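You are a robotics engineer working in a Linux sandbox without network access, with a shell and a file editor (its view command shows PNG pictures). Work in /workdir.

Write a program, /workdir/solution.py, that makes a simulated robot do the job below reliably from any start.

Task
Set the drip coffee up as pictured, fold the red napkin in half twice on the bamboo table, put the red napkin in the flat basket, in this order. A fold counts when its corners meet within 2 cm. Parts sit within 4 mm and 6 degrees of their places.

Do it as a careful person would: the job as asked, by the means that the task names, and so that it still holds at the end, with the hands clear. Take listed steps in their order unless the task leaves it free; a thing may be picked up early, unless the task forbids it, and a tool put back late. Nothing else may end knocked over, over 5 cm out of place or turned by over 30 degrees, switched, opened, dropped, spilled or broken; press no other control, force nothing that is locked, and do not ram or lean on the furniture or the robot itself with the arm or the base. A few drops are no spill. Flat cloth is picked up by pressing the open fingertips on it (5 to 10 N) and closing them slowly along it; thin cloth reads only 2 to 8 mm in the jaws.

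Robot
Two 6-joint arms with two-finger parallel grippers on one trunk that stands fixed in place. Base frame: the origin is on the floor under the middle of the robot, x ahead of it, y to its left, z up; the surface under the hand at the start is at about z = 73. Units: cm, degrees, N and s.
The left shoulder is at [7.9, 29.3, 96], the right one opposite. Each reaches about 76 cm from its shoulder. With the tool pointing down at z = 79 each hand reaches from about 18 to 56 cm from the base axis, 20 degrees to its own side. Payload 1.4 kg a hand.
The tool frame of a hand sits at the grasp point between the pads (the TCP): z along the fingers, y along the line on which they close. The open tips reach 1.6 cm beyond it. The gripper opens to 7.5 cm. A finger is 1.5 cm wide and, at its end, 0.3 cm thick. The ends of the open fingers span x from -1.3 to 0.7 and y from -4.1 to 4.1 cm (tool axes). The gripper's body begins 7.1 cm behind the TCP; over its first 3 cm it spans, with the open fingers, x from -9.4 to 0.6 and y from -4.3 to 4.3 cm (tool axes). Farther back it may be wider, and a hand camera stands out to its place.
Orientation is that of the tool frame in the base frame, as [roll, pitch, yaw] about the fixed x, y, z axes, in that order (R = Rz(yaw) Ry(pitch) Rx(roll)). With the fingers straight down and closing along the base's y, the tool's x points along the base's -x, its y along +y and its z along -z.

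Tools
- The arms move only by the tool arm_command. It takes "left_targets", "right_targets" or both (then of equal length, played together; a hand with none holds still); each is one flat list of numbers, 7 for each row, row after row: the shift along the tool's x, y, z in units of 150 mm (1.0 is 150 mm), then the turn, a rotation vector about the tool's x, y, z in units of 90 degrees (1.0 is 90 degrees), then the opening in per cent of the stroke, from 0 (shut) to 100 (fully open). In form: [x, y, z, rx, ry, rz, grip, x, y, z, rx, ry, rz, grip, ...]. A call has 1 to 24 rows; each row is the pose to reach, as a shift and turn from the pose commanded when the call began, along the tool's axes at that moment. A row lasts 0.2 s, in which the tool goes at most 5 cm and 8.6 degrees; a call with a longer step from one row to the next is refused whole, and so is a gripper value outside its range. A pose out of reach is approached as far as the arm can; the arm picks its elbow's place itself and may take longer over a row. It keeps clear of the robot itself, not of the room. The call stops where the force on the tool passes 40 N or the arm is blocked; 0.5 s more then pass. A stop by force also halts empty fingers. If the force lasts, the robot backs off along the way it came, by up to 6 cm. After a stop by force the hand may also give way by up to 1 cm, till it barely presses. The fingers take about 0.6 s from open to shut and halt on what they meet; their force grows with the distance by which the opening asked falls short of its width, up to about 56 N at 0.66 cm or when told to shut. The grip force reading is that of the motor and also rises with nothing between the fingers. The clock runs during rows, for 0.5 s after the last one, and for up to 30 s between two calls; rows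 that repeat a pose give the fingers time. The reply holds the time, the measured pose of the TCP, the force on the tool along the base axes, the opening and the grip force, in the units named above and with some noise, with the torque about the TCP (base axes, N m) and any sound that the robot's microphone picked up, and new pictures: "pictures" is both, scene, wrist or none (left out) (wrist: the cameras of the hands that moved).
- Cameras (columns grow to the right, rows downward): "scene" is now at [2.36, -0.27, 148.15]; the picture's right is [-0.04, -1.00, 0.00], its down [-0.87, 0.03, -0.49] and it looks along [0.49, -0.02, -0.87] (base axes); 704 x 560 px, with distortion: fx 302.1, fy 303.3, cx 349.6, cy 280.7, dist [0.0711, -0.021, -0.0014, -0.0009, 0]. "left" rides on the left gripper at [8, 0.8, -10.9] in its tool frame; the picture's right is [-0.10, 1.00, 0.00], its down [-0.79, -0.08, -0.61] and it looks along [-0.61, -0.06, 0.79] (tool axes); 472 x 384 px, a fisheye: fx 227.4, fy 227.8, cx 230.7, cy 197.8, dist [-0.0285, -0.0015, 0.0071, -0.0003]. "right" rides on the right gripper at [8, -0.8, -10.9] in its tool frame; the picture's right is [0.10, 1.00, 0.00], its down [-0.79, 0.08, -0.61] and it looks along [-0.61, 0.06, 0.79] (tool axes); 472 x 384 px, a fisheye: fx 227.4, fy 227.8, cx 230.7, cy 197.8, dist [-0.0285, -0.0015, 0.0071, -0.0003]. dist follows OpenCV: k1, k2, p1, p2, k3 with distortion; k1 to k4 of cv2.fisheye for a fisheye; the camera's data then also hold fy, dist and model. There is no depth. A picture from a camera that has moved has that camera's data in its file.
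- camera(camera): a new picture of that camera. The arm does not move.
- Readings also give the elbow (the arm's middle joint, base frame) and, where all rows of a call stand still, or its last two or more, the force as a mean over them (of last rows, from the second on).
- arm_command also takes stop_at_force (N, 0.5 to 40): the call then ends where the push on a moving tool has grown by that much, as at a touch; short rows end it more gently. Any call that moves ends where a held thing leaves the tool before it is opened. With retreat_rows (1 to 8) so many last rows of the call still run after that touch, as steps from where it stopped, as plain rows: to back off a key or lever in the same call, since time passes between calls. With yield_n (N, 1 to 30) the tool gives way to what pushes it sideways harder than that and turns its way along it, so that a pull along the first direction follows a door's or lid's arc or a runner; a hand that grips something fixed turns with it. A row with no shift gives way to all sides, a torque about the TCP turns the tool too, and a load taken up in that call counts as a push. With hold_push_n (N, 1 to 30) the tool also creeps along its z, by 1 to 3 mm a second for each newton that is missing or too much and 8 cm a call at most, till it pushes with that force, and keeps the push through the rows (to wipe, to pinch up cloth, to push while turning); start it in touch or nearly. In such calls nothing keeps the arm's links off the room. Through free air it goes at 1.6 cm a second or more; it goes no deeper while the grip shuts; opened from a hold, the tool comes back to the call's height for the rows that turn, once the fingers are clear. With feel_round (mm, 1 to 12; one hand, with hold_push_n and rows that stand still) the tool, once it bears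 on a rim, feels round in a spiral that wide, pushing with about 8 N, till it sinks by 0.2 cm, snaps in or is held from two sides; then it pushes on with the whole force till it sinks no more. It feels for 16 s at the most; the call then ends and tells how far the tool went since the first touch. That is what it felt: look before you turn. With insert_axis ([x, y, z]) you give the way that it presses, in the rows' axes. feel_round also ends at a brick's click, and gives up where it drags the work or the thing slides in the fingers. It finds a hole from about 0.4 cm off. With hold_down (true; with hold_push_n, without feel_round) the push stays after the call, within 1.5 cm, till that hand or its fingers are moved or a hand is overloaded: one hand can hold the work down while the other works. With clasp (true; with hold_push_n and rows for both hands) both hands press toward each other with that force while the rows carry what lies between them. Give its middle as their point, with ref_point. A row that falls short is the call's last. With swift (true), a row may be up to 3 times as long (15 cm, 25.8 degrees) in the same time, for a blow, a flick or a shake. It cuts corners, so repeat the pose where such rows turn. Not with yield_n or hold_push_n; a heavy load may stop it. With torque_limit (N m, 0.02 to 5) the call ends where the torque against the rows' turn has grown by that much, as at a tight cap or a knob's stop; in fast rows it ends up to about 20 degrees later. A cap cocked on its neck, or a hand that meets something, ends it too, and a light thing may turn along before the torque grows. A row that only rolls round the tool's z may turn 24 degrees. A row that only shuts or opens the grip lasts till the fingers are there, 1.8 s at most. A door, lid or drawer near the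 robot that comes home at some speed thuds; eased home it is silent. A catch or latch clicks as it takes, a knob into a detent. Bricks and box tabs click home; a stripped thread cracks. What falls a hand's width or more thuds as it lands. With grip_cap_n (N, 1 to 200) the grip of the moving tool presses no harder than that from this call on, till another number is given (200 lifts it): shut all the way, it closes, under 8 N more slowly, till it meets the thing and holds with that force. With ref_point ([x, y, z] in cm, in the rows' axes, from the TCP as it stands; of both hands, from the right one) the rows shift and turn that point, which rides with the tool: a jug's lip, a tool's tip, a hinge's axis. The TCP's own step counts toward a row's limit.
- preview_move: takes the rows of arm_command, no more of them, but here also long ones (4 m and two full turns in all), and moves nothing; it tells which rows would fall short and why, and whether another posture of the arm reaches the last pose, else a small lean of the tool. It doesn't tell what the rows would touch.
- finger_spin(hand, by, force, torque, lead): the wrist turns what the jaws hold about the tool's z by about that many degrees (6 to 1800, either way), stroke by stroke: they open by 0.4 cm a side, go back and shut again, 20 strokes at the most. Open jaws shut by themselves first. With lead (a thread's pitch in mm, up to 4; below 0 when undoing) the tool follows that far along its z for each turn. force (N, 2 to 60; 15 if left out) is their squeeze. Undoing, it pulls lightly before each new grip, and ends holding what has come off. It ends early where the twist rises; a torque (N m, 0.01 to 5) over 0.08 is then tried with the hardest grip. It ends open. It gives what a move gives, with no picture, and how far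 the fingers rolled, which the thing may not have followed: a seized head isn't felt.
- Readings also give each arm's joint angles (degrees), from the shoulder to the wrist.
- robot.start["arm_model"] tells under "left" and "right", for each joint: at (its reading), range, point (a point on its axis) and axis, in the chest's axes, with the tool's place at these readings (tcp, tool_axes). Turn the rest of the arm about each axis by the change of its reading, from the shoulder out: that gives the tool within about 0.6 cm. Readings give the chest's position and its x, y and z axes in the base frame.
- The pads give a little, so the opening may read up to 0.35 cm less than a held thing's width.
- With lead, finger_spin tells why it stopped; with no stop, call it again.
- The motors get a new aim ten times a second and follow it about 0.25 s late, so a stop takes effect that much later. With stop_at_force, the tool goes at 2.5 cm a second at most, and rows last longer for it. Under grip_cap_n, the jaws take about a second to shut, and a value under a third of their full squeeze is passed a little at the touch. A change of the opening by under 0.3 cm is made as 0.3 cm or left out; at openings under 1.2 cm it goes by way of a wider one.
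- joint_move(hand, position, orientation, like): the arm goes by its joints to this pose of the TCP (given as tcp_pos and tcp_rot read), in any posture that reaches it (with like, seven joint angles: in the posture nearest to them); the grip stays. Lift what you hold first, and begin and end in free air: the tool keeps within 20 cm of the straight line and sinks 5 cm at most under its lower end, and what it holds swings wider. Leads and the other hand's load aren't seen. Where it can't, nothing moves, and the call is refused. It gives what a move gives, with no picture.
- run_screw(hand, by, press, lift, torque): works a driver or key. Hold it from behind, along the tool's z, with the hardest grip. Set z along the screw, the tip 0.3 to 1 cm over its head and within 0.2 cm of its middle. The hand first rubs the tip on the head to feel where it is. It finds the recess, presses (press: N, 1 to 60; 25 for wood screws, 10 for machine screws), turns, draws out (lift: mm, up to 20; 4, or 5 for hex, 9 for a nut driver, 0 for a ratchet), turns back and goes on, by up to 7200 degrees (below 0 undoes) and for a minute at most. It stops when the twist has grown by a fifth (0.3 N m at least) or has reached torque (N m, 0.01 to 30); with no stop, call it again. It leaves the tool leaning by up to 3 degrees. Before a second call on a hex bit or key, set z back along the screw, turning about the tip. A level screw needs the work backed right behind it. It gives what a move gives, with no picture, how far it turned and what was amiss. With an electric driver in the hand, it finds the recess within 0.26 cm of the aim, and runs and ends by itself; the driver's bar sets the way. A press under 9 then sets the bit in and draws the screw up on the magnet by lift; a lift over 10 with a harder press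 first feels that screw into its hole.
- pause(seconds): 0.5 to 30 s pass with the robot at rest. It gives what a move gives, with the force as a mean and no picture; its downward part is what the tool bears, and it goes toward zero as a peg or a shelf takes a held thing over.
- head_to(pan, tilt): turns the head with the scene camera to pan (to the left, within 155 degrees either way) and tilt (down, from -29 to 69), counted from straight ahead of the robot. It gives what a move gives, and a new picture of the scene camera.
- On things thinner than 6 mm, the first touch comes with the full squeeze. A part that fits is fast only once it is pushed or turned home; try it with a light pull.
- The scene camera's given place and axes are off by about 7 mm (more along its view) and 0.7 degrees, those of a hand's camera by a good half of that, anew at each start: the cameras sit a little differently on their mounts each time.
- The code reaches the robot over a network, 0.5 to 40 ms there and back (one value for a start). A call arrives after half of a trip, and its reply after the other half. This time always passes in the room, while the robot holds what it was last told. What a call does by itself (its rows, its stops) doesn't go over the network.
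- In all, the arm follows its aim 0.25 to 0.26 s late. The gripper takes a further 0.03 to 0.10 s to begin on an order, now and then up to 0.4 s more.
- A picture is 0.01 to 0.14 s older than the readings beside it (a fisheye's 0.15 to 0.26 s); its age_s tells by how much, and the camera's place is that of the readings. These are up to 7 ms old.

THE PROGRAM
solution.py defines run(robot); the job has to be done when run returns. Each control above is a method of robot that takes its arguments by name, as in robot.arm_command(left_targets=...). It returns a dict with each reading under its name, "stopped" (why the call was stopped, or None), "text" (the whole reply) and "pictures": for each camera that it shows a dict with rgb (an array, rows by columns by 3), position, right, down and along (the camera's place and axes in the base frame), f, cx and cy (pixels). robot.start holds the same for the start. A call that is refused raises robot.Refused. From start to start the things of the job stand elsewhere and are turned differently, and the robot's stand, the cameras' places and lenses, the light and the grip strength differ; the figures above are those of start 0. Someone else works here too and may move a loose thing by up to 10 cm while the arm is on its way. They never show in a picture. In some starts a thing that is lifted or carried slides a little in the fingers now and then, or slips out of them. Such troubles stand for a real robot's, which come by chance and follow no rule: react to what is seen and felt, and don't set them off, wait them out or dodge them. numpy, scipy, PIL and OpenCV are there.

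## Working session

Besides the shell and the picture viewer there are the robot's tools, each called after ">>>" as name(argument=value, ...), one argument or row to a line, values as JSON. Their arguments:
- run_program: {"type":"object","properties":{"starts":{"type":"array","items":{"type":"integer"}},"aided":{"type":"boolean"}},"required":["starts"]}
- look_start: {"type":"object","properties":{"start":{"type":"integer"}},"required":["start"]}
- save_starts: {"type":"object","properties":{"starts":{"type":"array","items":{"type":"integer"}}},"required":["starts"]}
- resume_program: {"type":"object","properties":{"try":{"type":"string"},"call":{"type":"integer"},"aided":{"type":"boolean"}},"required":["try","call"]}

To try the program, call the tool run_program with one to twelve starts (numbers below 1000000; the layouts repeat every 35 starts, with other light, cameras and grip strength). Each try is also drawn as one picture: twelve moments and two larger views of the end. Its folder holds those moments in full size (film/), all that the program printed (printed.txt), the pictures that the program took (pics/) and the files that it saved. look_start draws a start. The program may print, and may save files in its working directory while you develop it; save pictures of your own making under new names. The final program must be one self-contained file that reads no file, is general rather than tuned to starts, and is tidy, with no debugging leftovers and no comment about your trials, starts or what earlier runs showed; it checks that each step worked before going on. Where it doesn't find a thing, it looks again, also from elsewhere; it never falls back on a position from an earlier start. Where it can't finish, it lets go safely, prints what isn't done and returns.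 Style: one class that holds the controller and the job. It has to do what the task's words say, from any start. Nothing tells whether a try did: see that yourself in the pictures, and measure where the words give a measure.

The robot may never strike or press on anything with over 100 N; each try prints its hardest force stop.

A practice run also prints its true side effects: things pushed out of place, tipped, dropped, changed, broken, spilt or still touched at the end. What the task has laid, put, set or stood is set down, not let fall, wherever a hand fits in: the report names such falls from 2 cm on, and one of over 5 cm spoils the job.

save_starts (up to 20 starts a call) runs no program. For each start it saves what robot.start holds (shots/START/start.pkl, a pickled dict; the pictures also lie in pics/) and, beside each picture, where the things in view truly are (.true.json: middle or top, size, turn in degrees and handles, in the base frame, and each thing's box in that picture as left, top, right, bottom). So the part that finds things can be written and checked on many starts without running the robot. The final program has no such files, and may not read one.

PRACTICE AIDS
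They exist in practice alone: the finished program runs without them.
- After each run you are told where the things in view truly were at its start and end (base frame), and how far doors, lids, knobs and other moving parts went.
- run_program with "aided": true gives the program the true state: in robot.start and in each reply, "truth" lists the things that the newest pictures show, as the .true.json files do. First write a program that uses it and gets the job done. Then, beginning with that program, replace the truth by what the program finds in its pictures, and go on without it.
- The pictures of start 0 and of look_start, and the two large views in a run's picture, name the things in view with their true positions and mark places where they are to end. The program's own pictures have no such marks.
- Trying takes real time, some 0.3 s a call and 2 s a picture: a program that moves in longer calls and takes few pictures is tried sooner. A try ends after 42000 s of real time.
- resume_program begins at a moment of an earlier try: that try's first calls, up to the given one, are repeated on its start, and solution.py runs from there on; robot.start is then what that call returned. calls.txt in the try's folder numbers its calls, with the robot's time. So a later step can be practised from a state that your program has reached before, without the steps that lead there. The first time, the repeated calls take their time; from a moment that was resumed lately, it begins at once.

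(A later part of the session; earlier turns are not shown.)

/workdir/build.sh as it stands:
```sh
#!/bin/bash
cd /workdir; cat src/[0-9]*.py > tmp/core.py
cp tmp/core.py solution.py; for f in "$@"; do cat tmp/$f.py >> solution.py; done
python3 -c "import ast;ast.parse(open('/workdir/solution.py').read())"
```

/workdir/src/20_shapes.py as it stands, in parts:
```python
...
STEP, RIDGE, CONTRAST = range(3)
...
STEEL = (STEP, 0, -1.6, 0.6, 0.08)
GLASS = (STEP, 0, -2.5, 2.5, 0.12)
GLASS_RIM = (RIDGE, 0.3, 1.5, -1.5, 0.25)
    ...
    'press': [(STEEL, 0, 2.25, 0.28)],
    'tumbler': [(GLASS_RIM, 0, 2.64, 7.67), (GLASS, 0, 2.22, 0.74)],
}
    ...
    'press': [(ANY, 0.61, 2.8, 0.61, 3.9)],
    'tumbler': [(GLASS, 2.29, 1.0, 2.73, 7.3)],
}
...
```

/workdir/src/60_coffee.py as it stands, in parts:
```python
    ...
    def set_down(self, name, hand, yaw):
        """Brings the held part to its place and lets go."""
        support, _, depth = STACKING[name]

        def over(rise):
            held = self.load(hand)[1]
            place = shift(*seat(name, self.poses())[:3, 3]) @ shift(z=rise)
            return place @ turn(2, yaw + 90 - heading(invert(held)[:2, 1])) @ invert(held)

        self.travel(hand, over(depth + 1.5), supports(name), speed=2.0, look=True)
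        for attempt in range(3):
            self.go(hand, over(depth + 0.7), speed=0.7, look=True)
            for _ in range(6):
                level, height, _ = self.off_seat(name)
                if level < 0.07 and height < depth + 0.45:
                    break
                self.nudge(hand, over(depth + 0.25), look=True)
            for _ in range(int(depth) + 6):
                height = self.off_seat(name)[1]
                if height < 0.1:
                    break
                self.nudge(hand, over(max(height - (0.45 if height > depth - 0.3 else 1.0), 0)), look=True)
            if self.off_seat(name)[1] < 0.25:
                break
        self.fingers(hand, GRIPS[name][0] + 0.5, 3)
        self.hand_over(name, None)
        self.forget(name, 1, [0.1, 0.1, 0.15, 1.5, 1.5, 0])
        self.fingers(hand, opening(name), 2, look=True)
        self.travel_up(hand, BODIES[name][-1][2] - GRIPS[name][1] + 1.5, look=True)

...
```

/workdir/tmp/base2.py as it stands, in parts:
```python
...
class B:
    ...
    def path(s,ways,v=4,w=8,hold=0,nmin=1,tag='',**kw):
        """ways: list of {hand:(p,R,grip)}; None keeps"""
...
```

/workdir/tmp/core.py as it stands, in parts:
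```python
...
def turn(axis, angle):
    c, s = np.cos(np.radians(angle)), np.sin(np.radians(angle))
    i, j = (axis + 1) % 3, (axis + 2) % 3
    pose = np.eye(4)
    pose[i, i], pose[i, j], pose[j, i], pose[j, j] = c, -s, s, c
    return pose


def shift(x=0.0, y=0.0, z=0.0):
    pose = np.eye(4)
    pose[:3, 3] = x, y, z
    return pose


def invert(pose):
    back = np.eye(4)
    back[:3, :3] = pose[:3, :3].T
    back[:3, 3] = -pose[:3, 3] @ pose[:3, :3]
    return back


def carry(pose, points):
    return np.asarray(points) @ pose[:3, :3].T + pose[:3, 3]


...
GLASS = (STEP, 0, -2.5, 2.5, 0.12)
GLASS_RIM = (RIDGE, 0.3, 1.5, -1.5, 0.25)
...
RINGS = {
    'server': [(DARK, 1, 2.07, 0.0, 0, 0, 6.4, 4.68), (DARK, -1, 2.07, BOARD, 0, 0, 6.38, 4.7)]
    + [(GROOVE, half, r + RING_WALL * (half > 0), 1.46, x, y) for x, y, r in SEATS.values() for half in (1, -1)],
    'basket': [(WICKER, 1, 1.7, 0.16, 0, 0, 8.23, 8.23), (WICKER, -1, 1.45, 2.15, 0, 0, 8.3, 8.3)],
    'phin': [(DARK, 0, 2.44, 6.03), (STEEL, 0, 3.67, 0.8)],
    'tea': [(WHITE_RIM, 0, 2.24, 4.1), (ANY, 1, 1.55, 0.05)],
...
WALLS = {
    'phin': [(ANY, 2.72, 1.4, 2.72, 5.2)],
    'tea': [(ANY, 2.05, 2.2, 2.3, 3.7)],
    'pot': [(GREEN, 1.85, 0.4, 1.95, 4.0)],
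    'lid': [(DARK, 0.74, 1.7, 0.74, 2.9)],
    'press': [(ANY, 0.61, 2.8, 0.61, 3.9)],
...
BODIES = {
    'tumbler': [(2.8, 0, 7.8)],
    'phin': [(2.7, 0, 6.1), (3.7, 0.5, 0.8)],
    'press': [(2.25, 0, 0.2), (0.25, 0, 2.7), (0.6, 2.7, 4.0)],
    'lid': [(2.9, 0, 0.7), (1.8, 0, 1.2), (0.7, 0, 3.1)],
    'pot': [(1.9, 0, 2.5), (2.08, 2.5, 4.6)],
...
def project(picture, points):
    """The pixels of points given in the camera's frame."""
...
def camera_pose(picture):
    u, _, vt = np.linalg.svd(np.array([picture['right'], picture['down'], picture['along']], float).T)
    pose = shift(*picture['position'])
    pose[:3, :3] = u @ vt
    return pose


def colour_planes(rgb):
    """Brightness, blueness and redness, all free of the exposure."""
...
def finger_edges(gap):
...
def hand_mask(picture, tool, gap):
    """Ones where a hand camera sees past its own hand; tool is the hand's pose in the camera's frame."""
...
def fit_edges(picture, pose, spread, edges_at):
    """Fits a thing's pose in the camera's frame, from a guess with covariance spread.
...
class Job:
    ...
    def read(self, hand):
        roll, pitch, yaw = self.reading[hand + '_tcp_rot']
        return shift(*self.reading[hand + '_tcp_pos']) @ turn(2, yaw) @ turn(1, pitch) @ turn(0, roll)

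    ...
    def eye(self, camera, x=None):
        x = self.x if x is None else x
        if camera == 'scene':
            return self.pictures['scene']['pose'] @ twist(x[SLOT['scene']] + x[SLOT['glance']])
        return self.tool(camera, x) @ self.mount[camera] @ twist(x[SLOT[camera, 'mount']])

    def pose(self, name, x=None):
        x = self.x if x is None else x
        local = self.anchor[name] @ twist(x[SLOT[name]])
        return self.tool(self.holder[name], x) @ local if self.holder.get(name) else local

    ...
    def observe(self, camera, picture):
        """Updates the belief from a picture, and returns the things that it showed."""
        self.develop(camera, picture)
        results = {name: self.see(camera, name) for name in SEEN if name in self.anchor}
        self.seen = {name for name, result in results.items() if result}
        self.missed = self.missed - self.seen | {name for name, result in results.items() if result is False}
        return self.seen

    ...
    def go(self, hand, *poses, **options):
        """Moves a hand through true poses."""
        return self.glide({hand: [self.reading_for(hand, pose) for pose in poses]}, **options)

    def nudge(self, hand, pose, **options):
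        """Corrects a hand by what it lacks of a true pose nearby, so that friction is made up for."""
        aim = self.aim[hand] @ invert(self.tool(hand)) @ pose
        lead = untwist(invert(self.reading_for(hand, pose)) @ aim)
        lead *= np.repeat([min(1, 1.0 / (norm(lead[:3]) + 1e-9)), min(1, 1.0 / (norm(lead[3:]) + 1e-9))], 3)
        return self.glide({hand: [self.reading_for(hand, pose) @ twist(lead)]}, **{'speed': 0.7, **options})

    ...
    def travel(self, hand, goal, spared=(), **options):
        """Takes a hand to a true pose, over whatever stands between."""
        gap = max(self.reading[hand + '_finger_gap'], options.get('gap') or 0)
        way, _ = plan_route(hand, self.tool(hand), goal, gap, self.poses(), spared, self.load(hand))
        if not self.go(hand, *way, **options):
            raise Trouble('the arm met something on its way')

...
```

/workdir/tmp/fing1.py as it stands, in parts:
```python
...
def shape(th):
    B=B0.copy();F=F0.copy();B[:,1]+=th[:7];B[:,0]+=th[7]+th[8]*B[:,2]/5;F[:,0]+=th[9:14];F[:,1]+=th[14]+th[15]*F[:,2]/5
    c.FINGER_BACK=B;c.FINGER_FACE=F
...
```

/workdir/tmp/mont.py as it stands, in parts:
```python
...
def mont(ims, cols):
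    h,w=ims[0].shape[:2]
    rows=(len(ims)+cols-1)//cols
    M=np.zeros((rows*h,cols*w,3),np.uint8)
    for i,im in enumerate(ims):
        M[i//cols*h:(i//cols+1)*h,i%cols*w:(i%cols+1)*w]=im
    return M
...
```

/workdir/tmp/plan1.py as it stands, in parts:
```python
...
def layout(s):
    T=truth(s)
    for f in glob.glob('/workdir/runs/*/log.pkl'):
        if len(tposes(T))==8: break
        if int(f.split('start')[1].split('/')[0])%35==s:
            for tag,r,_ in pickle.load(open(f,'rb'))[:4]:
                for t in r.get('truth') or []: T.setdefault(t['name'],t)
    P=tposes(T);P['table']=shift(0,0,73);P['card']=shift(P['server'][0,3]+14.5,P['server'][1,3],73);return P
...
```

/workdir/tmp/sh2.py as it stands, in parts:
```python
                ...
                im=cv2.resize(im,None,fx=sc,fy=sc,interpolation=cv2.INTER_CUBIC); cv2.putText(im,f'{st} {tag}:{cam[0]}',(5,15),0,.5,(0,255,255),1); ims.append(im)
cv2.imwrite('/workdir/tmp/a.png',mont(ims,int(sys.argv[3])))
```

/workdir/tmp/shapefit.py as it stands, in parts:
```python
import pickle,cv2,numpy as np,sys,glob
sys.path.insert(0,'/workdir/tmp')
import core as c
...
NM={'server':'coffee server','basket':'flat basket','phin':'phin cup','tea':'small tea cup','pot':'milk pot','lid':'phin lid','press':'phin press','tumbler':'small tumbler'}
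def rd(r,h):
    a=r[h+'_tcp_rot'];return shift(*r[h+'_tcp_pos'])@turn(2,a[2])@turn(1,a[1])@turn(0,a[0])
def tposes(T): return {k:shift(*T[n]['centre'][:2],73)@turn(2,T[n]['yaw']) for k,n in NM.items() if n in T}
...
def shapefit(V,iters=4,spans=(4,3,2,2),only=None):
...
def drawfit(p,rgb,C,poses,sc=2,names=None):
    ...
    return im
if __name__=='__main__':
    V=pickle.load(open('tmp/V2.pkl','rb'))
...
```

View /workdir/runs/010_start6/film.png

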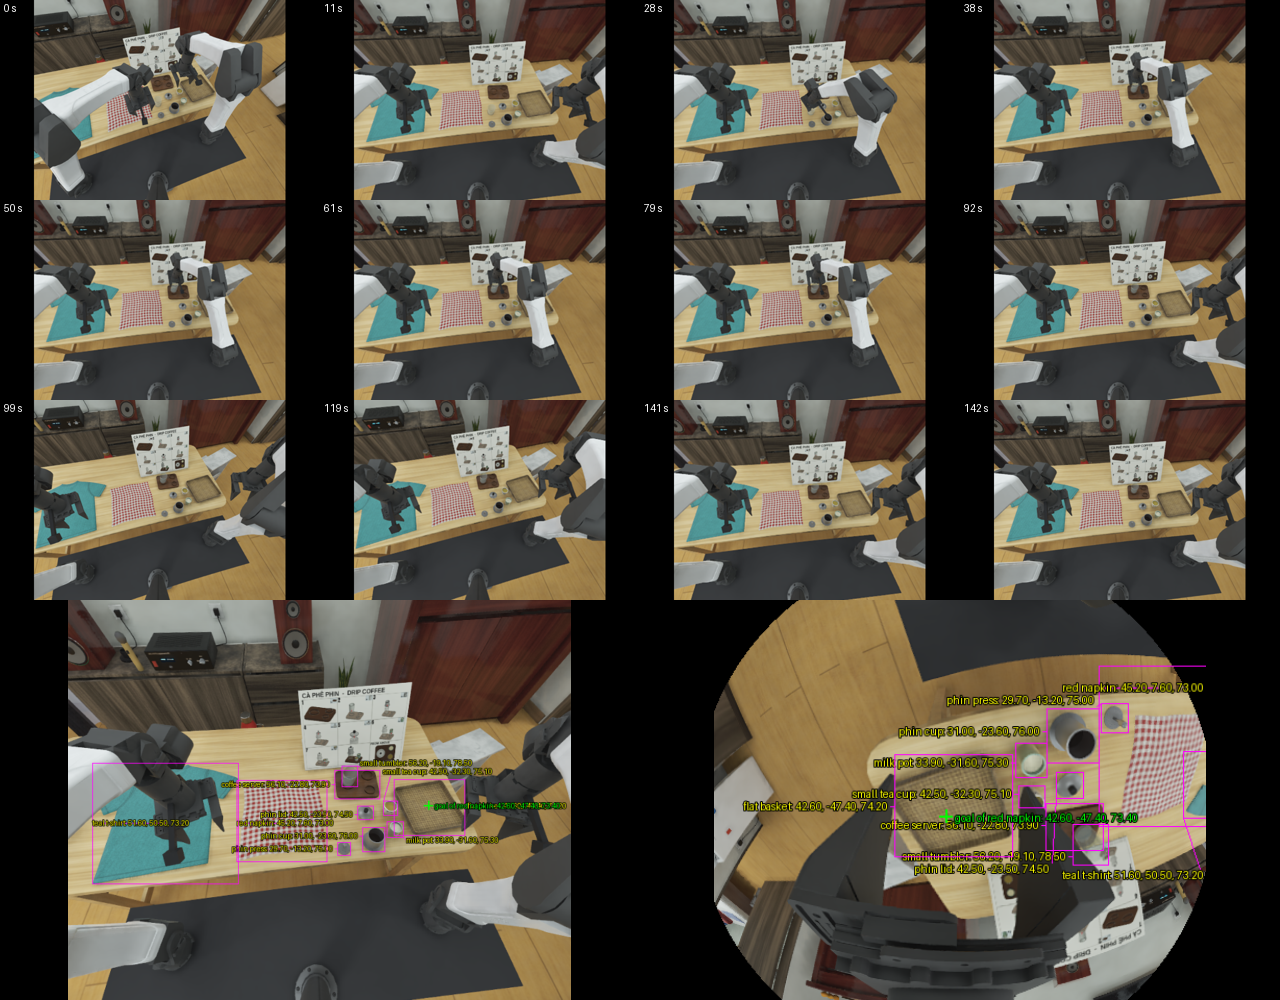

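```bash
cd /workdir; cat tmp/mont.py; cat > tmp/rp.py <<'E'
import pickle,cv2,numpy as np,sys,glob,copy
sys.path.insert(0,'/workdir/tmp')
import core as c
from core import *
from mont import mont
from shapefit import drawfit,NM
np.set_printoptions(precision=2,suppress=True,linewidth=170)
def load(run):
    L=[];f=open(glob.glob('/workdir/runs/'+run+'/log.pkl')[0],'rb')
    while True:
        try: L.append(pickle.load(f))
        except Exception: break
    return L
def pic(e): return dict(e['pic'],rgb=cv2.imdecode(e['png'],1))
def job(e):
    j=Job.__new__(Job);j.__dict__.update(copy.deepcopy(e['state']));j.pictures={};return j
def show(j,cam,sc=2,names=None):
    p=j.pictures[cam];P={n:j.pose(n) for n in j.anchor}
    return drawfit(p,p['rgb'],j.eye(cam),P,sc,names)
def crop(j,cam,name,im,sc,half=110,z=3):
    u=project(j.pictures[cam],carry(invert(j.eye(cam))@j.pose(name),[0,0,z]))
    x,y=int(u[0]*sc),int(u[1]*sc);h=int(half*sc)
    im=cv2.copyMakeBorder(im,h,h,h,h,0);return im[max(y,0):max(y,0)+2*h,max(x,0):max(x,0)+2*h]
if __name__=='__main__':
    L=load(sys.argv[1]);name=sys.argv[2];ims=[];sc=float(sys.argv[3]);half=int(sys.argv[4])
    for a in sys.argv[5:]:
        raw=a.endswith('r');e=L[int(a.rstrip('r'))];j=job(e);j.observe(e['cam'],pic(e))
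        im=show(j,e['cam'],sc,['basket'] if raw else None)
        if raw: im=cv2.resize(pic(e)['rgb'][...,::-1],None,fx=sc,fy=sc,interpolation=cv2.INTER_CUBIC)
        if name!='all': im=crop(j,e['cam'],name,im,sc,half)
        im=np.ascontiguousarray(im);cv2.putText(im,a,(5,20),0,.7,(0,255,255),2);ims.append(im)
    cv2.imwrite('/workdir/tmp/a.png',mont(ims,max(1,min(len(ims),1400//ims[0].shape[1]))))
E
./build.sh dbg; python3 tmp/rp.py 010_start6 tumbler 2.3 100 3 6 7 8 13 13r
```

```text
import cv2, numpy as np, sys
def mont(ims, cols):
    h,w=ims[0].shape[:2]
    rows=(len(ims)+cols-1)//cols
    M=np.zeros((rows*h,cols*w,3),np.uint8)
    for i,im in enumerate(ims):
        M[i//cols*h:(i//cols+1)*h,i%cols*w:(i%cols+1)*w]=im
    return M
if __name__=='__main__':
  for k in range(3):
    ims=[]
    for s in range(12*k,min(35,12*k+12)):
        im=cv2.imread(f'shots/{s}/pics/000_scene.png')[70:390,130:590].copy()
        cv2.putText(im,str(s),(5,20),0,0.7,(0,255,255),2)
        ims.append(im)
    cv2.imwrite(f'tmp/m{k}.png',mont(ims,4))
```

View /workdir/tmp/a.png

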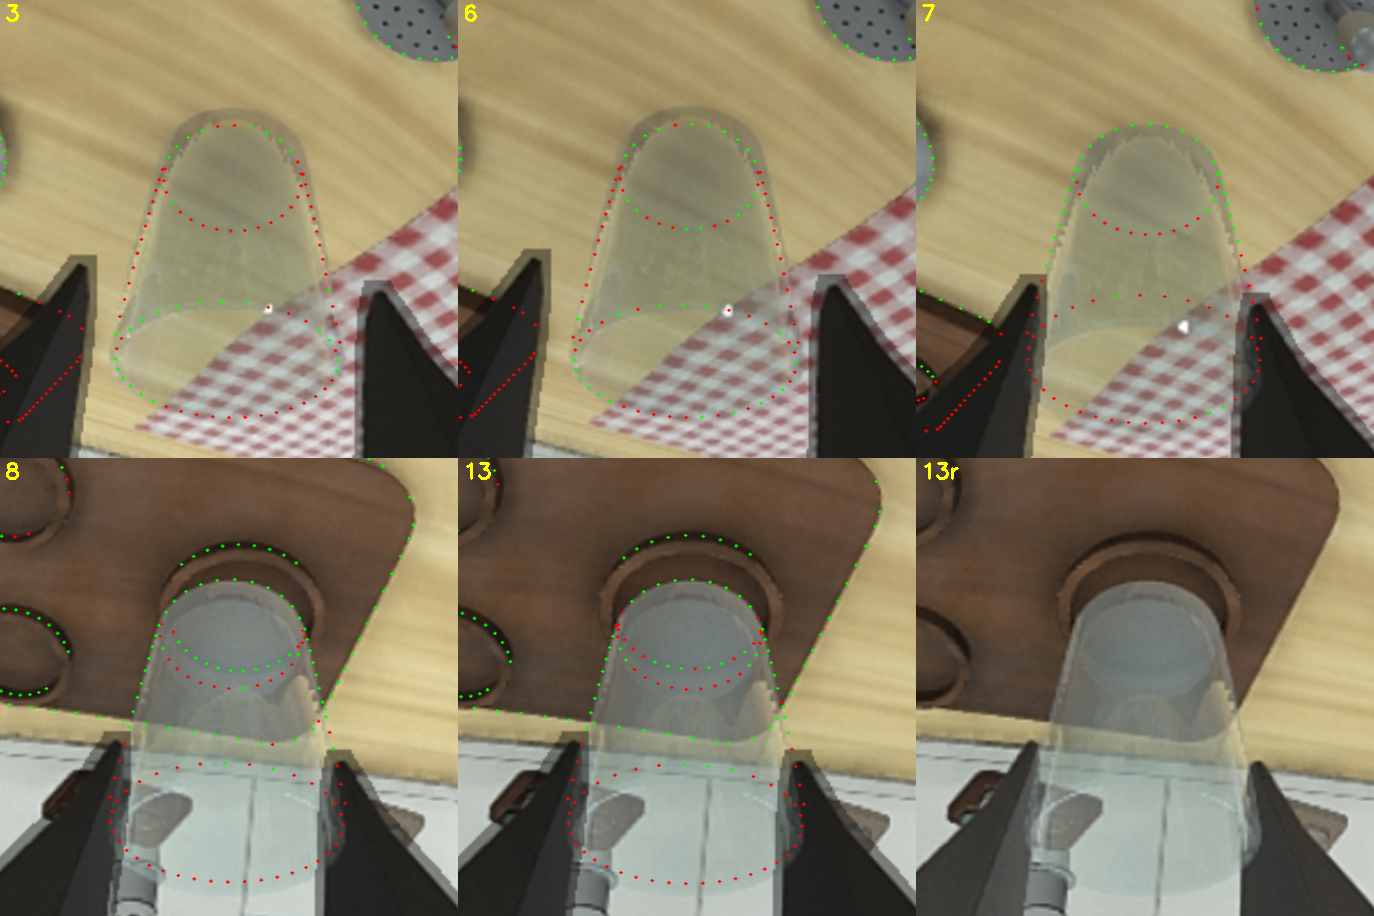

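```bash
cd /workdir; cat > tmp/t1.py <<'E'
from rp import *
ims=[]
for run,k in (('010_start6',2),('010_start6',5),('010_start14',1),('010_start14',4)):
    L=load(run);e=L[k];j=job(e);j.observe(e['cam'],pic(e));p=j.pictures[e['cam']]
    if k==2: print({n:(t['centre'],t.get('size')) for n,t in e['state']['truth'].items() if 'centre' in t})
    pl=p['planes'];sc=2.3
    a=cv2.resize(p['rgb'][...,::-1],None,fx=sc,fy=sc,interpolation=cv2.INTER_CUBIC)
    g=pl[...,1]-pl[...,2];g=np.clip((g+.55)*500,0,255).astype(np.uint8);b=cv2.resize(np.dstack([g]*3),None,fx=sc,fy=sc,interpolation=cv2.INTER_CUBIC)
    ims.append(np.vstack([crop(j,e['cam'],'tumbler',x,sc,76,4.5) for x in (a,b)]))
cv2.imwrite('/workdir/tmp/a.png',np.hstack(ims))
E
cd tmp; python3 t1.py
```

```text
{'coffee server': ([56.1, -22.8, 73.9], [17.0, 13.6, 1.9]), 'small tumbler': ([38.5, -13.8, 76.9], [5.6, 5.6, 7.8]), 'phin cup': ([31.0, -23.6, 76.0], [7.3, 7.3, 6.1]), 'phin press': ([29.7, -13.2, 75.0], [4.6, 4.5, 4.0]), 'phin lid': ([42.5, -23.5, 74.5], [5.8, 5.7, 3.1]), 'milk pot': ([33.9, -31.6, 75.3], [4.2, 4.1, 4.6]), 'small tea cup': ([42.5, -32.3, 75.1], [4.7, 4.6, 4.2]), 'red napkin': ([45.2, 7.6, 73.0], None), 'flat basket': ([42.6, -47.4, 74.2], [20.0, 20.0, 2.4]), 'coffee leaflet': ([75.3, -23.4, 86.3], [42.0, 19.3, 26.5]), 'teal t-shirt': ([51.6, 50.5, 73.2], None)}
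```

View /workdir/tmp/a.png

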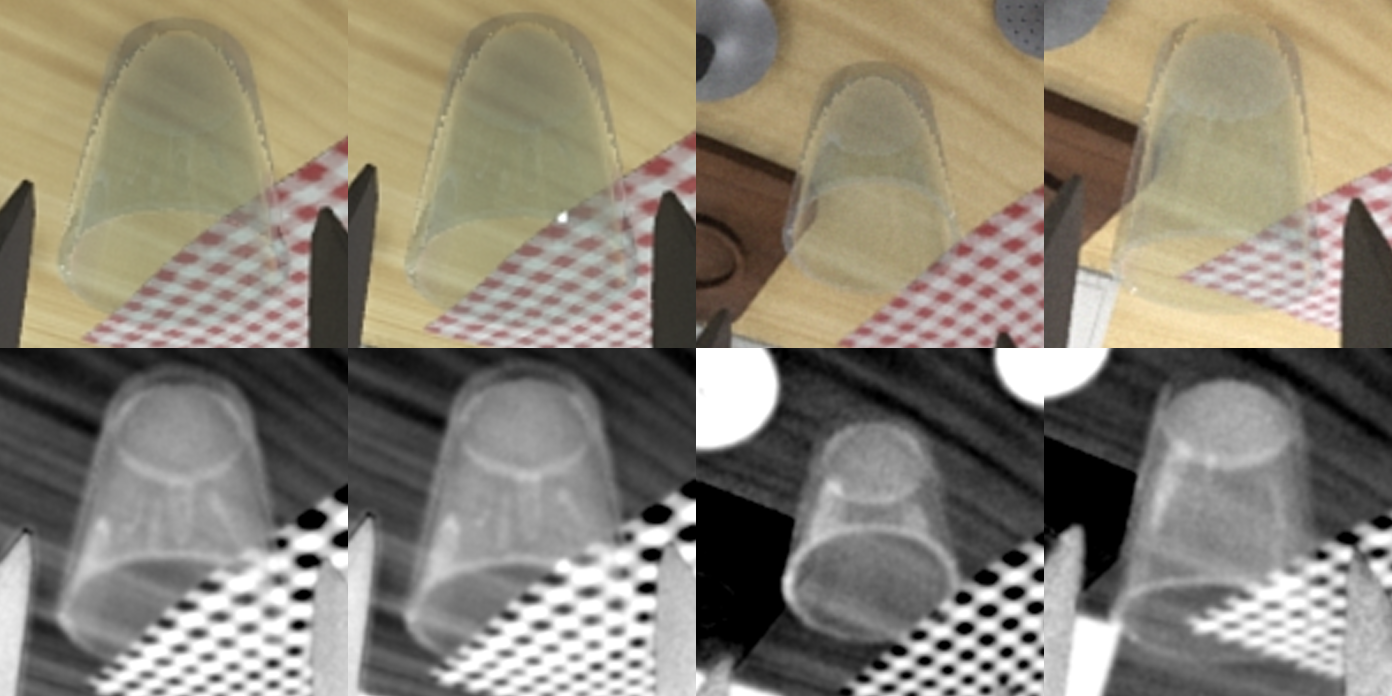

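```bash
cd /workdir; cat > tmp/sf2.py <<'E'
from rp import *
import shapefit as S
def true_poses(j,T,skip=()):
    P={}
    for k,n in NM.items():
        if n in T and k in j.anchor and k not in skip:
            h={'server':1.9,'basket':2.4}.get(k) or max(b[2] for b in BODIES[k])
            ce=np.array(T[n]['centre'],float)
            if T[n].get('tilt',0)>1: continue
            z=ce[2]-h/2
            P[k]=shift(ce[0],ce[1],73 if abs(z-73)<.11 else z)@turn(2,T[n]['yaw'] if k in('server','basket') else 0)
    return P
def views(run,idx):
    L=load(run);V=[]
    for k in idx:
        if k+1>=len(L): break
        e=L[k];j=job(e);j.observe(e['cam'],pic(e));p=j.pictures[e['cam']]
        P=true_poses(j,e['state']['truth'])
        # camera from the belief, tied to the true server
        C=j.eye(e['cam']);d=np.mean([P[n][:3,3]-j.pose(n)[:3,3] for n in P if n in j.seen and n!='tumbler'] or [np.zeros(3)],0)
        V.append(dict(p=p,C=shift(*d)@C,poses=P,tag=(run,k)))
    return V
def oldviews():
    V=pickle.load(open('/workdir/tmp/V2.pkl','rb'))
    for v in V:
        p=v['p'];p['planes']=colour_planes(p['rgb']);h=v['hand'];tool=invert(camera_pose(p))@S.rd(v['r'],h);gap=v['r'][h+'_finger_gap']
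        p['clear']=np.ones(p['rgb'].shape[:2],np.float32);E=finger_edges(gap)
        tool,q,_=fit_edges(p,tool,np.eye(6)*.2,lambda _:E);p['clear']=hand_mask(p,tool,gap)
        v['C']=shift(*v['pose'][0]);v['C'][:3,:3]=v['pose'][1];v['poses']=S.tposes(v['T'])
    return V
if __name__=='__main__':
    V=views('010_start6',[1,2,3,5,7,8,9])+views('010_start14',[1,2,3,4,5,6,7,9,11,17])
    c.RINGS['tumbler']=[(GLASS_RIM,0,2.68,7.7),(GLASS,0,2.1,0.9),((0,0,-2.5,2.5,.08),1,2.35,0.05)]
    c.WALLS['tumbler']=[((0,0,-2.5,2.5,.08),2.4,1.0,2.77,7.3)]
    S.shapefit(V,6,(5,4,3,3,2,2),only=['tumbler'])
    ims=[]
    for v in V[1::2]+V[-1:]:
        im=drawfit(v['p'],v['p']['rgb'],v['C'],v['poses'],2.2);u=project(v['p'],carry(invert(v['C'])@v['poses'].get('tumbler',np.eye(4)),[0,0,4]))*2.2
        x,y=np.clip(u,0,800).astype(int);ims.append(cv2.copyMakeBorder(im,170,170,170,170,0)[y:y+340,x:x+340])
    cv2.imwrite('/workdir/tmp/a.png',mont(ims[:8],4))
E
cd tmp; python3 sf2.py | grep -v -e basket
```

```text
('server', 'R', 0) [ 1.    2.07 -0.    0.    0.    6.4   4.68] n 231 in 0.95 err 0.016 str 0.30
('server', 'R', 1) [-1.    2.07  1.    0.    0.    6.38  4.7 ] n 647 in 0.87 err 0.016 str 0.31
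('server', 'R', 2) [ 1.    2.97  1.46 -3.69 -0.  ] n 172 in 1.00 err 0.020 str 0.73
('server', 'R', 3) [-1.    2.53  1.46 -3.69 -0.  ] n 189 in 0.67 err 0.024 str 0.60
('server', 'R', 4) [1.   2.47 1.46 4.82 3.6 ] n 195 in 0.95 err 0.032 str 0.64
('server', 'R', 5) [-1.    2.03  1.46  4.82  3.6 ] n 204 in 0.72 err 0.041 str 0.65
('server', 'R', 6) [ 1.    2.07  1.46  4.82 -3.6 ] n 153 in 0.80 err 0.033 str 0.69
('server', 'R', 7) [-1.    1.63  1.46  4.82 -3.6 ] n 140 in 0.94 err 0.040 str 0.67
('phin', 'R', 0) [0.   2.44 6.03] n 65 in 0.98 err 0.008 str 0.46
('phin', 'R', 1) [0.   3.67 0.8 ] n 38 in 0.84 err 0.005 str 0.43
('tea', 'R', 0) [0.   2.24 4.1 ] n 30 in 1.00 err 0.011 str 0.69
('tea', 'R', 1) [1.   1.55 0.05] n 24 in 0.75 err 0.017 str 0.09
('tea', 'W', 0) [2.05 2.2  2.3  3.7 ] n 40 in 0.35 err 0.071 str 0.15
('lid', 'R', 0) [0.   2.89 0.68] n 349 in 0.95 err 0.025 str 0.35
('lid', 'R', 1) [-1.    0.74  2.92] n 41 in 0.98 err 0.012 str 0.34
('lid', 'R', 2) [1.   0.74 1.66] n 39 in 1.00 err 0.019 str 0.21
('lid', 'W', 0) [0.74 1.7  0.74 2.9 ] n 60 in 1.00 err 0.018 str 0.26
('press', 'R', 0) [0.   2.25 0.28] n 253 in 0.68 err 0.043 str 0.36
('press', 'W', 0) [0.61 2.8  0.61 3.9 ] n 60 in 0.40 err 0.028 str 0.09
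('tumbler', 'R', 0) [0.   2.63 7.71] n 499 in 0.51 err 0.028 str 0.21
('tumbler', 'R', 1) [0.   2.15 0.71] n 476 in 0.66 err 0.030 str 0.18
('tumbler', 'R', 2) [1.   2.47 0.07] n 238 in 0.79 err 0.023 str 0.27
('tumbler', 'W', 0) [2.52 1.   2.79 7.3 ] n 355 in 0.73 err 0.028 str 0.19
```

View /workdir/tmp/a.png

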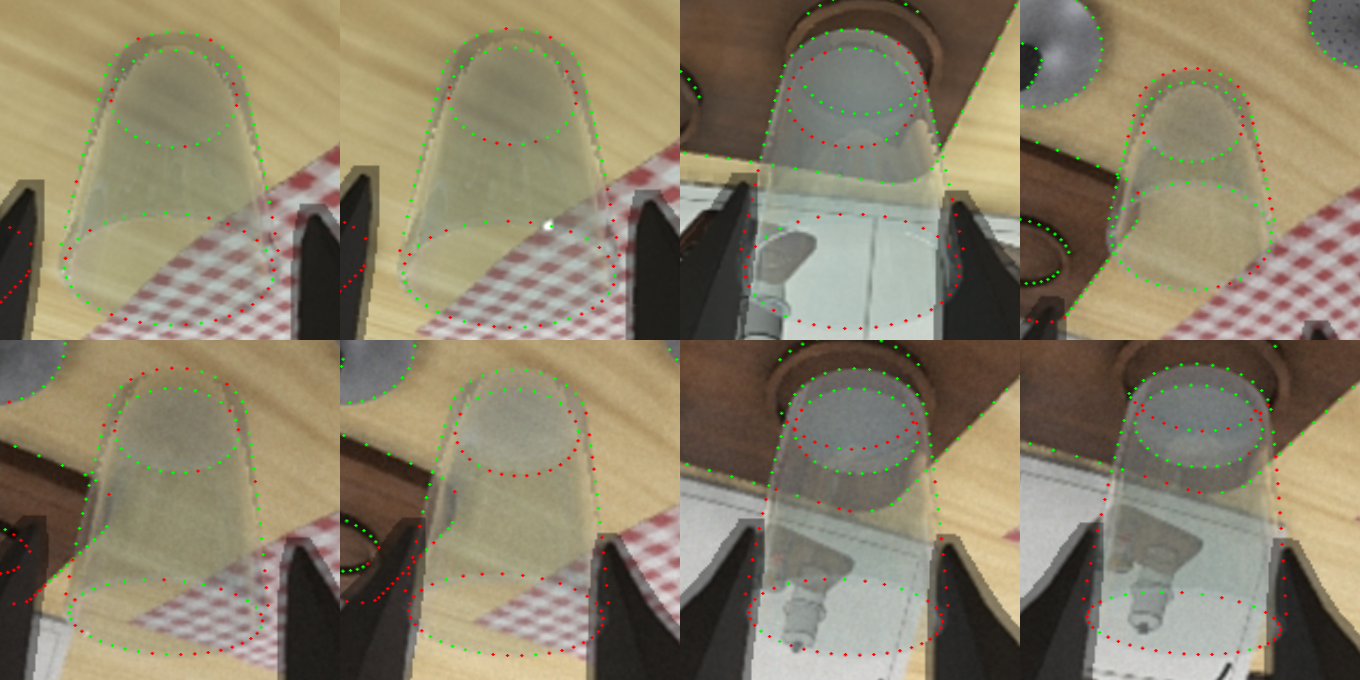

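```bash
cd /workdir; python3 - <<'E'
import re
def sub(f,a,b):
    s=open(f).read();assert a in s,(f,a);open(f,'w').write(s.replace(a,b))
sub('src/20_shapes.py',"[(GLASS_RIM, 0, 2.64, 7.67), (GLASS, 0, 2.22, 0.74)]","[(GLASS_RIM, 0, 2.64, 7.7), (GLASS, 0, 2.15, 0.72), (GLASS, 1, 2.46, 0.07)]")
sub('src/20_shapes.py',"(GLASS, 2.29, 1.0, 2.73, 7.3)","(GLASS, 2.51, 1.0, 2.79, 7.3)")
sub('src/20_shapes.py',"GLASS = (STEP, 0, -2.5, 2.5, 0.12)","GLASS = (STEP, 0, -2.5, 2.5, 0.1)")
sub('src/60_coffee.py',"self.go(hand, over(depth + 0.7), speed=0.7, look=True)","self.nudge(hand, over(depth + 0.8), look=True)")
sub('src/60_coffee.py',"self.travel(hand, over(depth + 1.5)","self.travel(hand, over(depth + 1.8)")
sub('src/60_coffee.py',"for attempt in range(3):\n            self.nudge","for attempt in range(2):\n            self.nudge")
sub('src/60_coffee.py',"for _ in range(int(depth) + 6)","for _ in range(int(depth) + 4)")
E
cat > tmp/ed.py <<'E'
def sub(f,a,b,n=1):
    f='/workdir/'+f;s=open(f).read();assert a in s,(f,a);assert n==0 or s.count(a)==n,(f,a,s.count(a));open(f,'w').write(s.replace(a,b))
E
./build.sh dbg; cat tmp/scenes.py | head -40; cd tmp; timeout 500 python3 scenes.py 2>&1 | tail -15
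```

```text
import pickle,sys,glob,json
sys.path.insert(0,'/workdir/tmp')
from shapefit import *
def scenes(starts=True):
    out=[]
    for f in sorted(glob.glob('/workdir/runs/00[89]*/log.pkl')):
        for tag,r,_ in pickle.load(open(f,'rb')):
            if tag in('scene','head'): out.append((f[14:-8],r['pictures']['scene'],{t['name']:t for t in r['truth']}))
    return out
if __name__=='__main__':
  import time
  for key,p,T in scenes():
    p['planes']=colour_planes(p['rgb']);p['clear']=np.ones(p['rgb'].shape[:2],np.float32);p['tint']=table_tint(p);C=camera_pose(p);TP=tposes(T);line=key[4:]+' ';t0=time.time()
    for name in TP:
        R=[(s,norm((P-TP[name])[:2,3]),abs(untwist(invert(P)@TP[name])[5]) if name=='server' else 0) for s,P in find_on_table(p,C,name)]
        g=[r for r in R if r[1]<3.5 and r[2]<20];b=[r for r in R if r not in g]
        line+='%s %.2f/%.2f '%(name[:3],max(g)[0] if g else -1,max(b)[0] if b else 0)
    print(line,'%.0fs'%(time.time()-t0))
start39 ser 0.69/0.37 bas 0.78/0.28 phi 0.54/0.20 tea 0.52/0.07 pot 0.38/0.07 lid 0.74/0.24 pre 0.60/0.33 tum 0.36/0.21  2s
start40 ser 0.71/0.38 bas 0.71/0.29 phi 0.70/0.17 tea 0.49/0.07 pot 0.41/0.05 lid 0.81/0.23 pre 0.53/0.28 tum 0.32/0.15  2s
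start42 ser 0.82/0.39 bas 0.64/0.18 phi 0.69/0.21 tea 0.49/0.07 pot 0.57/0.13 lid 0.91/0.22 pre 0.75/0.51 tum 0.55/0.18  2s
start58 ser 0.80/0.41 bas 0.77/0.35 phi 0.77/0.13 tea 0.62/0.07 pot 0.44/0.15 lid 0.75/0.23 pre 0.77/0.30 tum 0.45/0.14  2s
start62 ser 0.79/0.43 bas 0.76/0.30 phi 0.72/0.18 tea 0.58/0.07 pot 0.49/0.08 lid 0.88/0.23 pre 0.69/0.25 tum 0.39/0.13  2s
start63 ser 0.73/0.41 phi 0.54/0.12 tea 0.55/0.05 pot 0.43/0.13 lid 0.73/0.26 pre 0.68/0.32 tum 0.39/0.16  1s
start1 ser 0.73/0.37 bas 0.79/0.32 phi 0.66/0.18 tea 0.54/0.08 pot 0.56/0.17 lid 0.75/0.22 pre 0.66/0.33 tum 0.45/0.12  2s
start12 ser 0.72/0.34 bas 0.81/0.18 phi 0.59/0.12 tea 0.61/0.06 pot 0.47/0.13 lid 0.78/0.20 pre 0.60/0.25 tum 0.51/0.14  2s
start21 ser 0.79/0.37 bas 0.46/0.22 phi 0.67/0.12 tea 0.62/0.06 pot 0.58/0.09 lid 0.89/0.21 pre 0.79/0.27 tum 0.57/0.20  2s
start6 ser 0.76/0.36 bas 0.70/0.22 phi 0.65/0.12 tea 0.63/0.06 pot 0.55/0.13 lid 0.92/0.21 pre 0.78/0.43 tum 0.47/0.18  2s
start7 ser 0.79/0.40 bas 0.60/0.21 phi 0.72/0.18 tea 0.27/0.06 pot 0.54/0.15 lid 0.91/0.21 pre 0.72/0.46 tum 0.53/0.15  2s
start9 ser 0.72/0.35 bas 0.71/0.26 phi 0.70/0.21 tea 0.54/0.05 pot 0.39/0.07 lid 0.89/0.20 pre 0.58/0.27 tum 0.43/0.13  2s
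```

>>> run_program(
  starts=[6,14,1,21],
  aided=true,
)

```text
start 6: the program ran to its end; ended at 127 s after 63 calls; force stops 0; side effects: none; picture: runs/011_start6/film.png
truly, at the start (base frame, cm): coffee server middle [56.1, -22.8, 73.9], turned -94.0 degrees; small tumbler middle [38.5, -13.8, 76.9], turned -152.0 degrees; phin cup middle [31.0, -23.6, 76.0], turned -172.0 degrees; phin press middle [29.7, -13.2, 75.0], turned -174.0 degrees; phin lid middle [42.5, -23.5, 74.5], turned -86.0 degrees; milk pot middle [33.9, -31.6, 75.3], turned -95.0 degrees; small tea cup middle [42.5, -32.3, 75.1], turned -91.0 degrees; red napkin middle [45.2, 7.6, 73.0], its own corners [[29.3, 23.1, 73.1], [29.8, -7.2, 73.1], [60.2, -7.3, 73.1], [59.6, 23.0, 73.1]], 100% lying open; bamboo table top [60.0, 21.5, 73.0], turned -90.0 degrees; guest basket top [42.6, -47.4, 73.4], turned -85.0 degrees; flat basket middle [42.6, -47.4, 74.2], turned -85.0 degrees; coffee leaflet middle [75.3, -23.4, 86.3], turned -90.0 degrees
truly, at the end (base frame, cm): coffee server middle [56.1, -22.8, 73.9], turned -94.0 degrees; small tumbler middle [56.3, -19.1, 78.1], turned -178.0 degrees; phin cup middle [56.4, -19.2, 84.5], turned 177.0 degrees; phin press middle [29.7, -13.2, 75.0], turned -174.0 degrees; phin lid middle [42.5, -23.5, 74.5], turned -86.0 degrees; milk pot middle [33.9, -31.6, 75.3], turned -95.0 degrees; small tea cup middle [42.5, -32.3, 75.1], turned -91.0 degrees; red napkin middle [45.2, 7.6, 73.0], its own corners [[29.3, 23.1, 73.1], [29.8, -7.2, 73.1], [60.2, -7.3, 73.1], [59.6, 23.0, 73.1]], 100% lying open; bamboo table top [60.0, 21.5, 73.0], turned -90.0 degrees; guest basket top [42.6, -47.4, 73.4], turned -85.0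 degrees; flat basket middle [42.6, -47.4, 74.2], turned -85.0 degrees; teal t-shirt middle [51.6, 50.5, 73.2], its own corners (two of the hem, then the upper outer ends) [[29.7, 32.3, 73.2], [27.3, 65.5, 73.2], [61.3, 76.5, 73.3], [64.8, 26.2, 73.3]], the middle of its top edge [71.8, 52.0, 73.2], 100% lying open
olution.py", line 1013, in run
    self.set_up_coffee()
    ~~~~~~~~~~~~~~~~~~^^
  File "solution.py", line 1003, in set_up_coffee
    self.survey()
    ~~~~~~~~~~~^^
  File "solution.py", line 834, in survey
    raise Trouble('not found: ' + ', '.join(lost))
<run_path>.Trouble: not found: tea, pot

start 14: the program ran to its end; ended at 143 s after 74 calls; force stops 0; side effects: none; picture: runs/011_start14/film.png
truly, at the start (base frame, cm): coffee server middle [59.5, -14.0, 73.9], turned -90.0 degrees; small tumbler middle [47.9, -6.4, 76.9], turned 82.0 degrees; phin cup middle [37.0, -13.8, 76.0], turned -106.0 degrees; phin press middle [39.7, -3.8, 75.0], turned -106.0 degrees; phin lid middle [47.8, -14.0, 74.5], turned -90.0 degrees; milk pot middle [32.9, -24.3, 75.3], turned 123.0 degrees; small tea cup middle [48.2, -22.9, 75.1], turned -89.0 degrees; red napkin middle [51.4, 17.6, 73.0], its own corners [[36.3, 33.9, 73.1], [35.2, 3.6, 73.1], [65.6, 2.0, 73.1], [66.6, 32.2, 73.1]], 100% lying open; bamboo table top [65.0, 31.5, 73.0], turned -90.0 degrees; guest basket top [51.1, -37.7, 73.4], turned -93.0 degrees; flat basket middle [51.1, -37.7, 74.2], turned -93.0 degrees
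truly, at the end (base frame, cm): coffee server middle [59.5, -14.0, 73.9], turned -90.0 degrees; small tumbler middle [59.6, -10.3, 78.1], turned 75.0 degrees; phin cup middle [59.7, -10.3, 84.5], turned -115.0 degrees; phin press middle [59.6, -10.3, 85.4], turned -123.0 degrees; phin lid middle [47.8, -14.0, 74.5], turned -90.0 degrees; milk pot middle [32.9, -24.3, 75.3], turned 123.0 degrees; small tea cup middle [48.2, -22.9, 75.1], turned -89.0 degrees; red napkin middle [51.4, 17.6, 73.0], its own corners [[36.3, 33.9, 73.1], [35.2, 3.6, 73.1], [65.6, 2.0, 73.1], [66.6, 32.2, 73.1]], 100% lying open; bamboo table top [65.0, 31.5, 73.0], turned -90.0 degrees; guest basket top [51.1, -37.7, 73.4], turned -93.0 degrees; flat basket middle [51.1, -37.7, 74.2], turned -93.0 degrees
 "solution.py", line 1013, in run
    self.set_up_coffee()
    ~~~~~~~~~~~~~~~~~~^^
  File "solution.py", line 996, in set_up_coffee
    taken = self.take(name)
  File "solution.py", line 921, in take
    raise Trouble(f'no room to handle the {name}')
<run_path>.Trouble: no room to handle the press

start 1: the program ran to its end; ended at 118 s after 63 calls; force stops 0; side effects: none; picture: runs/011_start1/film.png
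truly, at the start (base frame, cm): coffee server middle [61.7, -20.1, 73.9], turned -80.0 degrees; small tumbler middle [44.4, -10.0, 76.9], turned -99.0 degrees; phin cup middle [39.4, -19.6, 76.0], turned -87.0 degrees; phin press middle [34.0, -7.3, 75.0], turned -93.0 degrees; phin lid middle [48.2, -19.2, 74.5], turned -87.0 degrees; milk pot middle [39.4, -28.5, 75.3], turned -84.0 degrees; small tea cup middle [48.8, -27.9, 75.1], turned -84.0 degrees; red napkin middle [52.0, 11.3, 73.0], its own corners [[34.8, 25.3, 73.1], [38.0, -4.8, 73.1], [68.2, -2.1, 73.1], [65.0, 27.9, 73.1]], 100% lying open; bamboo table top [65.0, 26.5, 73.0], turned -90.0 degrees; guest basket top [48.1, -43.2, 73.4], turned -91.0 degrees; flat basket middle [48.1, -43.2, 74.2], turned -91.0 degrees
truly, at the end (base frame, cm): coffee server middle [61.6, -20.1, 73.9], turned -79.0 degrees; small tumbler middle [61.0, -16.5, 78.1], turned -113.0 degrees; phin cup middle [38.8, -20.6, 76.1], turned -127.0 degrees; phin press middle [34.0, -7.3, 75.0], turned -93.0 degrees; phin lid middle [48.2, -19.2, 74.5], turned -87.0 degrees; milk pot middle [39.4, -28.5, 75.3], turned -83.0 degrees; small tea cup middle [48.8, -27.9, 75.1], turned -84.0 degrees; red napkin middle [52.0, 11.3, 73.0], its own corners [[34.8, 25.3, 73.1], [38.0, -4.8, 73.1], [68.2, -2.1, 73.1], [65.0, 27.9, 73.1]], 100% lying open; bamboo table top [65.0, 26.5, 73.0], turned -90.0 degrees; guest basket top [48.1, -43.2, 73.4], turned -91.0 degrees; flat basket middle [48.1, -43.2, 74.2], turned -91.0 degrees; coffee leaflet middle [82.5, -12.6, 86.3], turned -91.0 degrees
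f.travel(hand, over(depth + 1.8), supports(name), speed=2.0, look=True)
    ~~~~~~~~~~~^^^^^^^^^^^^^^^^^^^^^^^^^^^^^^^^^^^^^^^^^^^^^^^^^^^^^^^^^^^^^^^
  File "solution.py", line 899, in travel
    raise Trouble('the arm met something on its way')
<run_path>.Trouble: the arm met something on its way

start 21: the program ran to its end; ended at 306 s after 162 calls; force stops 0; side effects: none; picture: runs/011_start21/film.png
truly, at the start (base frame, cm): coffee server middle [59.7, -15.0, 73.9], turned -89.0 degrees; small tumbler middle [47.1, -10.2, 76.9], turned -113.0 degrees; phin cup middle [37.8, -18.5, 76.0], turned -93.0 degrees; phin press middle [36.2, -9.0, 75.0], turned 55.0 degrees; phin lid middle [47.8, -19.0, 74.5], turned -90.0 degrees; milk pot middle [37.2, -26.2, 75.3], turned -87.0 degrees; small tea cup middle [44.1, -26.6, 75.1], turned 98.0 degrees; red napkin middle [47.5, 12.2, 73.0], its own corners [[31.3, 27.3, 73.1], [32.4, -2.9, 73.1], [62.8, -2.3, 73.1], [61.6, 27.9, 73.1]], 100% lying open; bamboo table top [65.0, 26.5, 73.0], turned -90.0 degrees; guest basket top [47.9, -42.0, 73.4], turned -85.0 degrees; flat basket middle [47.9, -42.0, 74.2], turned -85.0 degrees
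truly, at the end (base frame, cm): coffee server middle [59.7, -15.0, 73.9], turned -90.0 degrees; small tumbler middle [59.8, -11.4, 78.1], turned -119.0 degrees; phin cup middle [59.9, -11.4, 84.5], turned -133.0 degrees; phin press middle [60.0, -11.4, 85.4], turned 39.0 degrees; phin lid middle [59.9, -11.4, 88.4], turned -86.0 degrees; milk pot middle [63.3, -19.8, 76.5], turned -45.0 degrees; small tea cup middle [44.1, -26.6, 75.1], turned 98.0 degrees; red napkin middle [47.5, 12.2, 73.0], its own corners [[31.3, 27.3, 73.1], [32.4, -2.9, 73.1], [62.8, -2.3, 73.1], [61.6, 27.9, 73.1]], 100% lying open; bamboo table top [65.0, 26.5, 73.0], turned -90.0 degrees; guest basket top [47.9, -42.0, 73.4], turned -85.0 degrees; flat basket middle [47.9, -42.0, 74.2], turned -85.0 degrees
n.py", line 1065, in run
    try: j.run()
         ~~~~~^^
  File "solution.py", line 1013, in run
    self.set_up_coffee()
    ~~~~~~~~~~~~~~~~~~^^
  File "solution.py", line 1005, in set_up_coffee
    raise Trouble(f'the {name} is not in its place')
<run_path>.Trouble: the pot is not in its place
```

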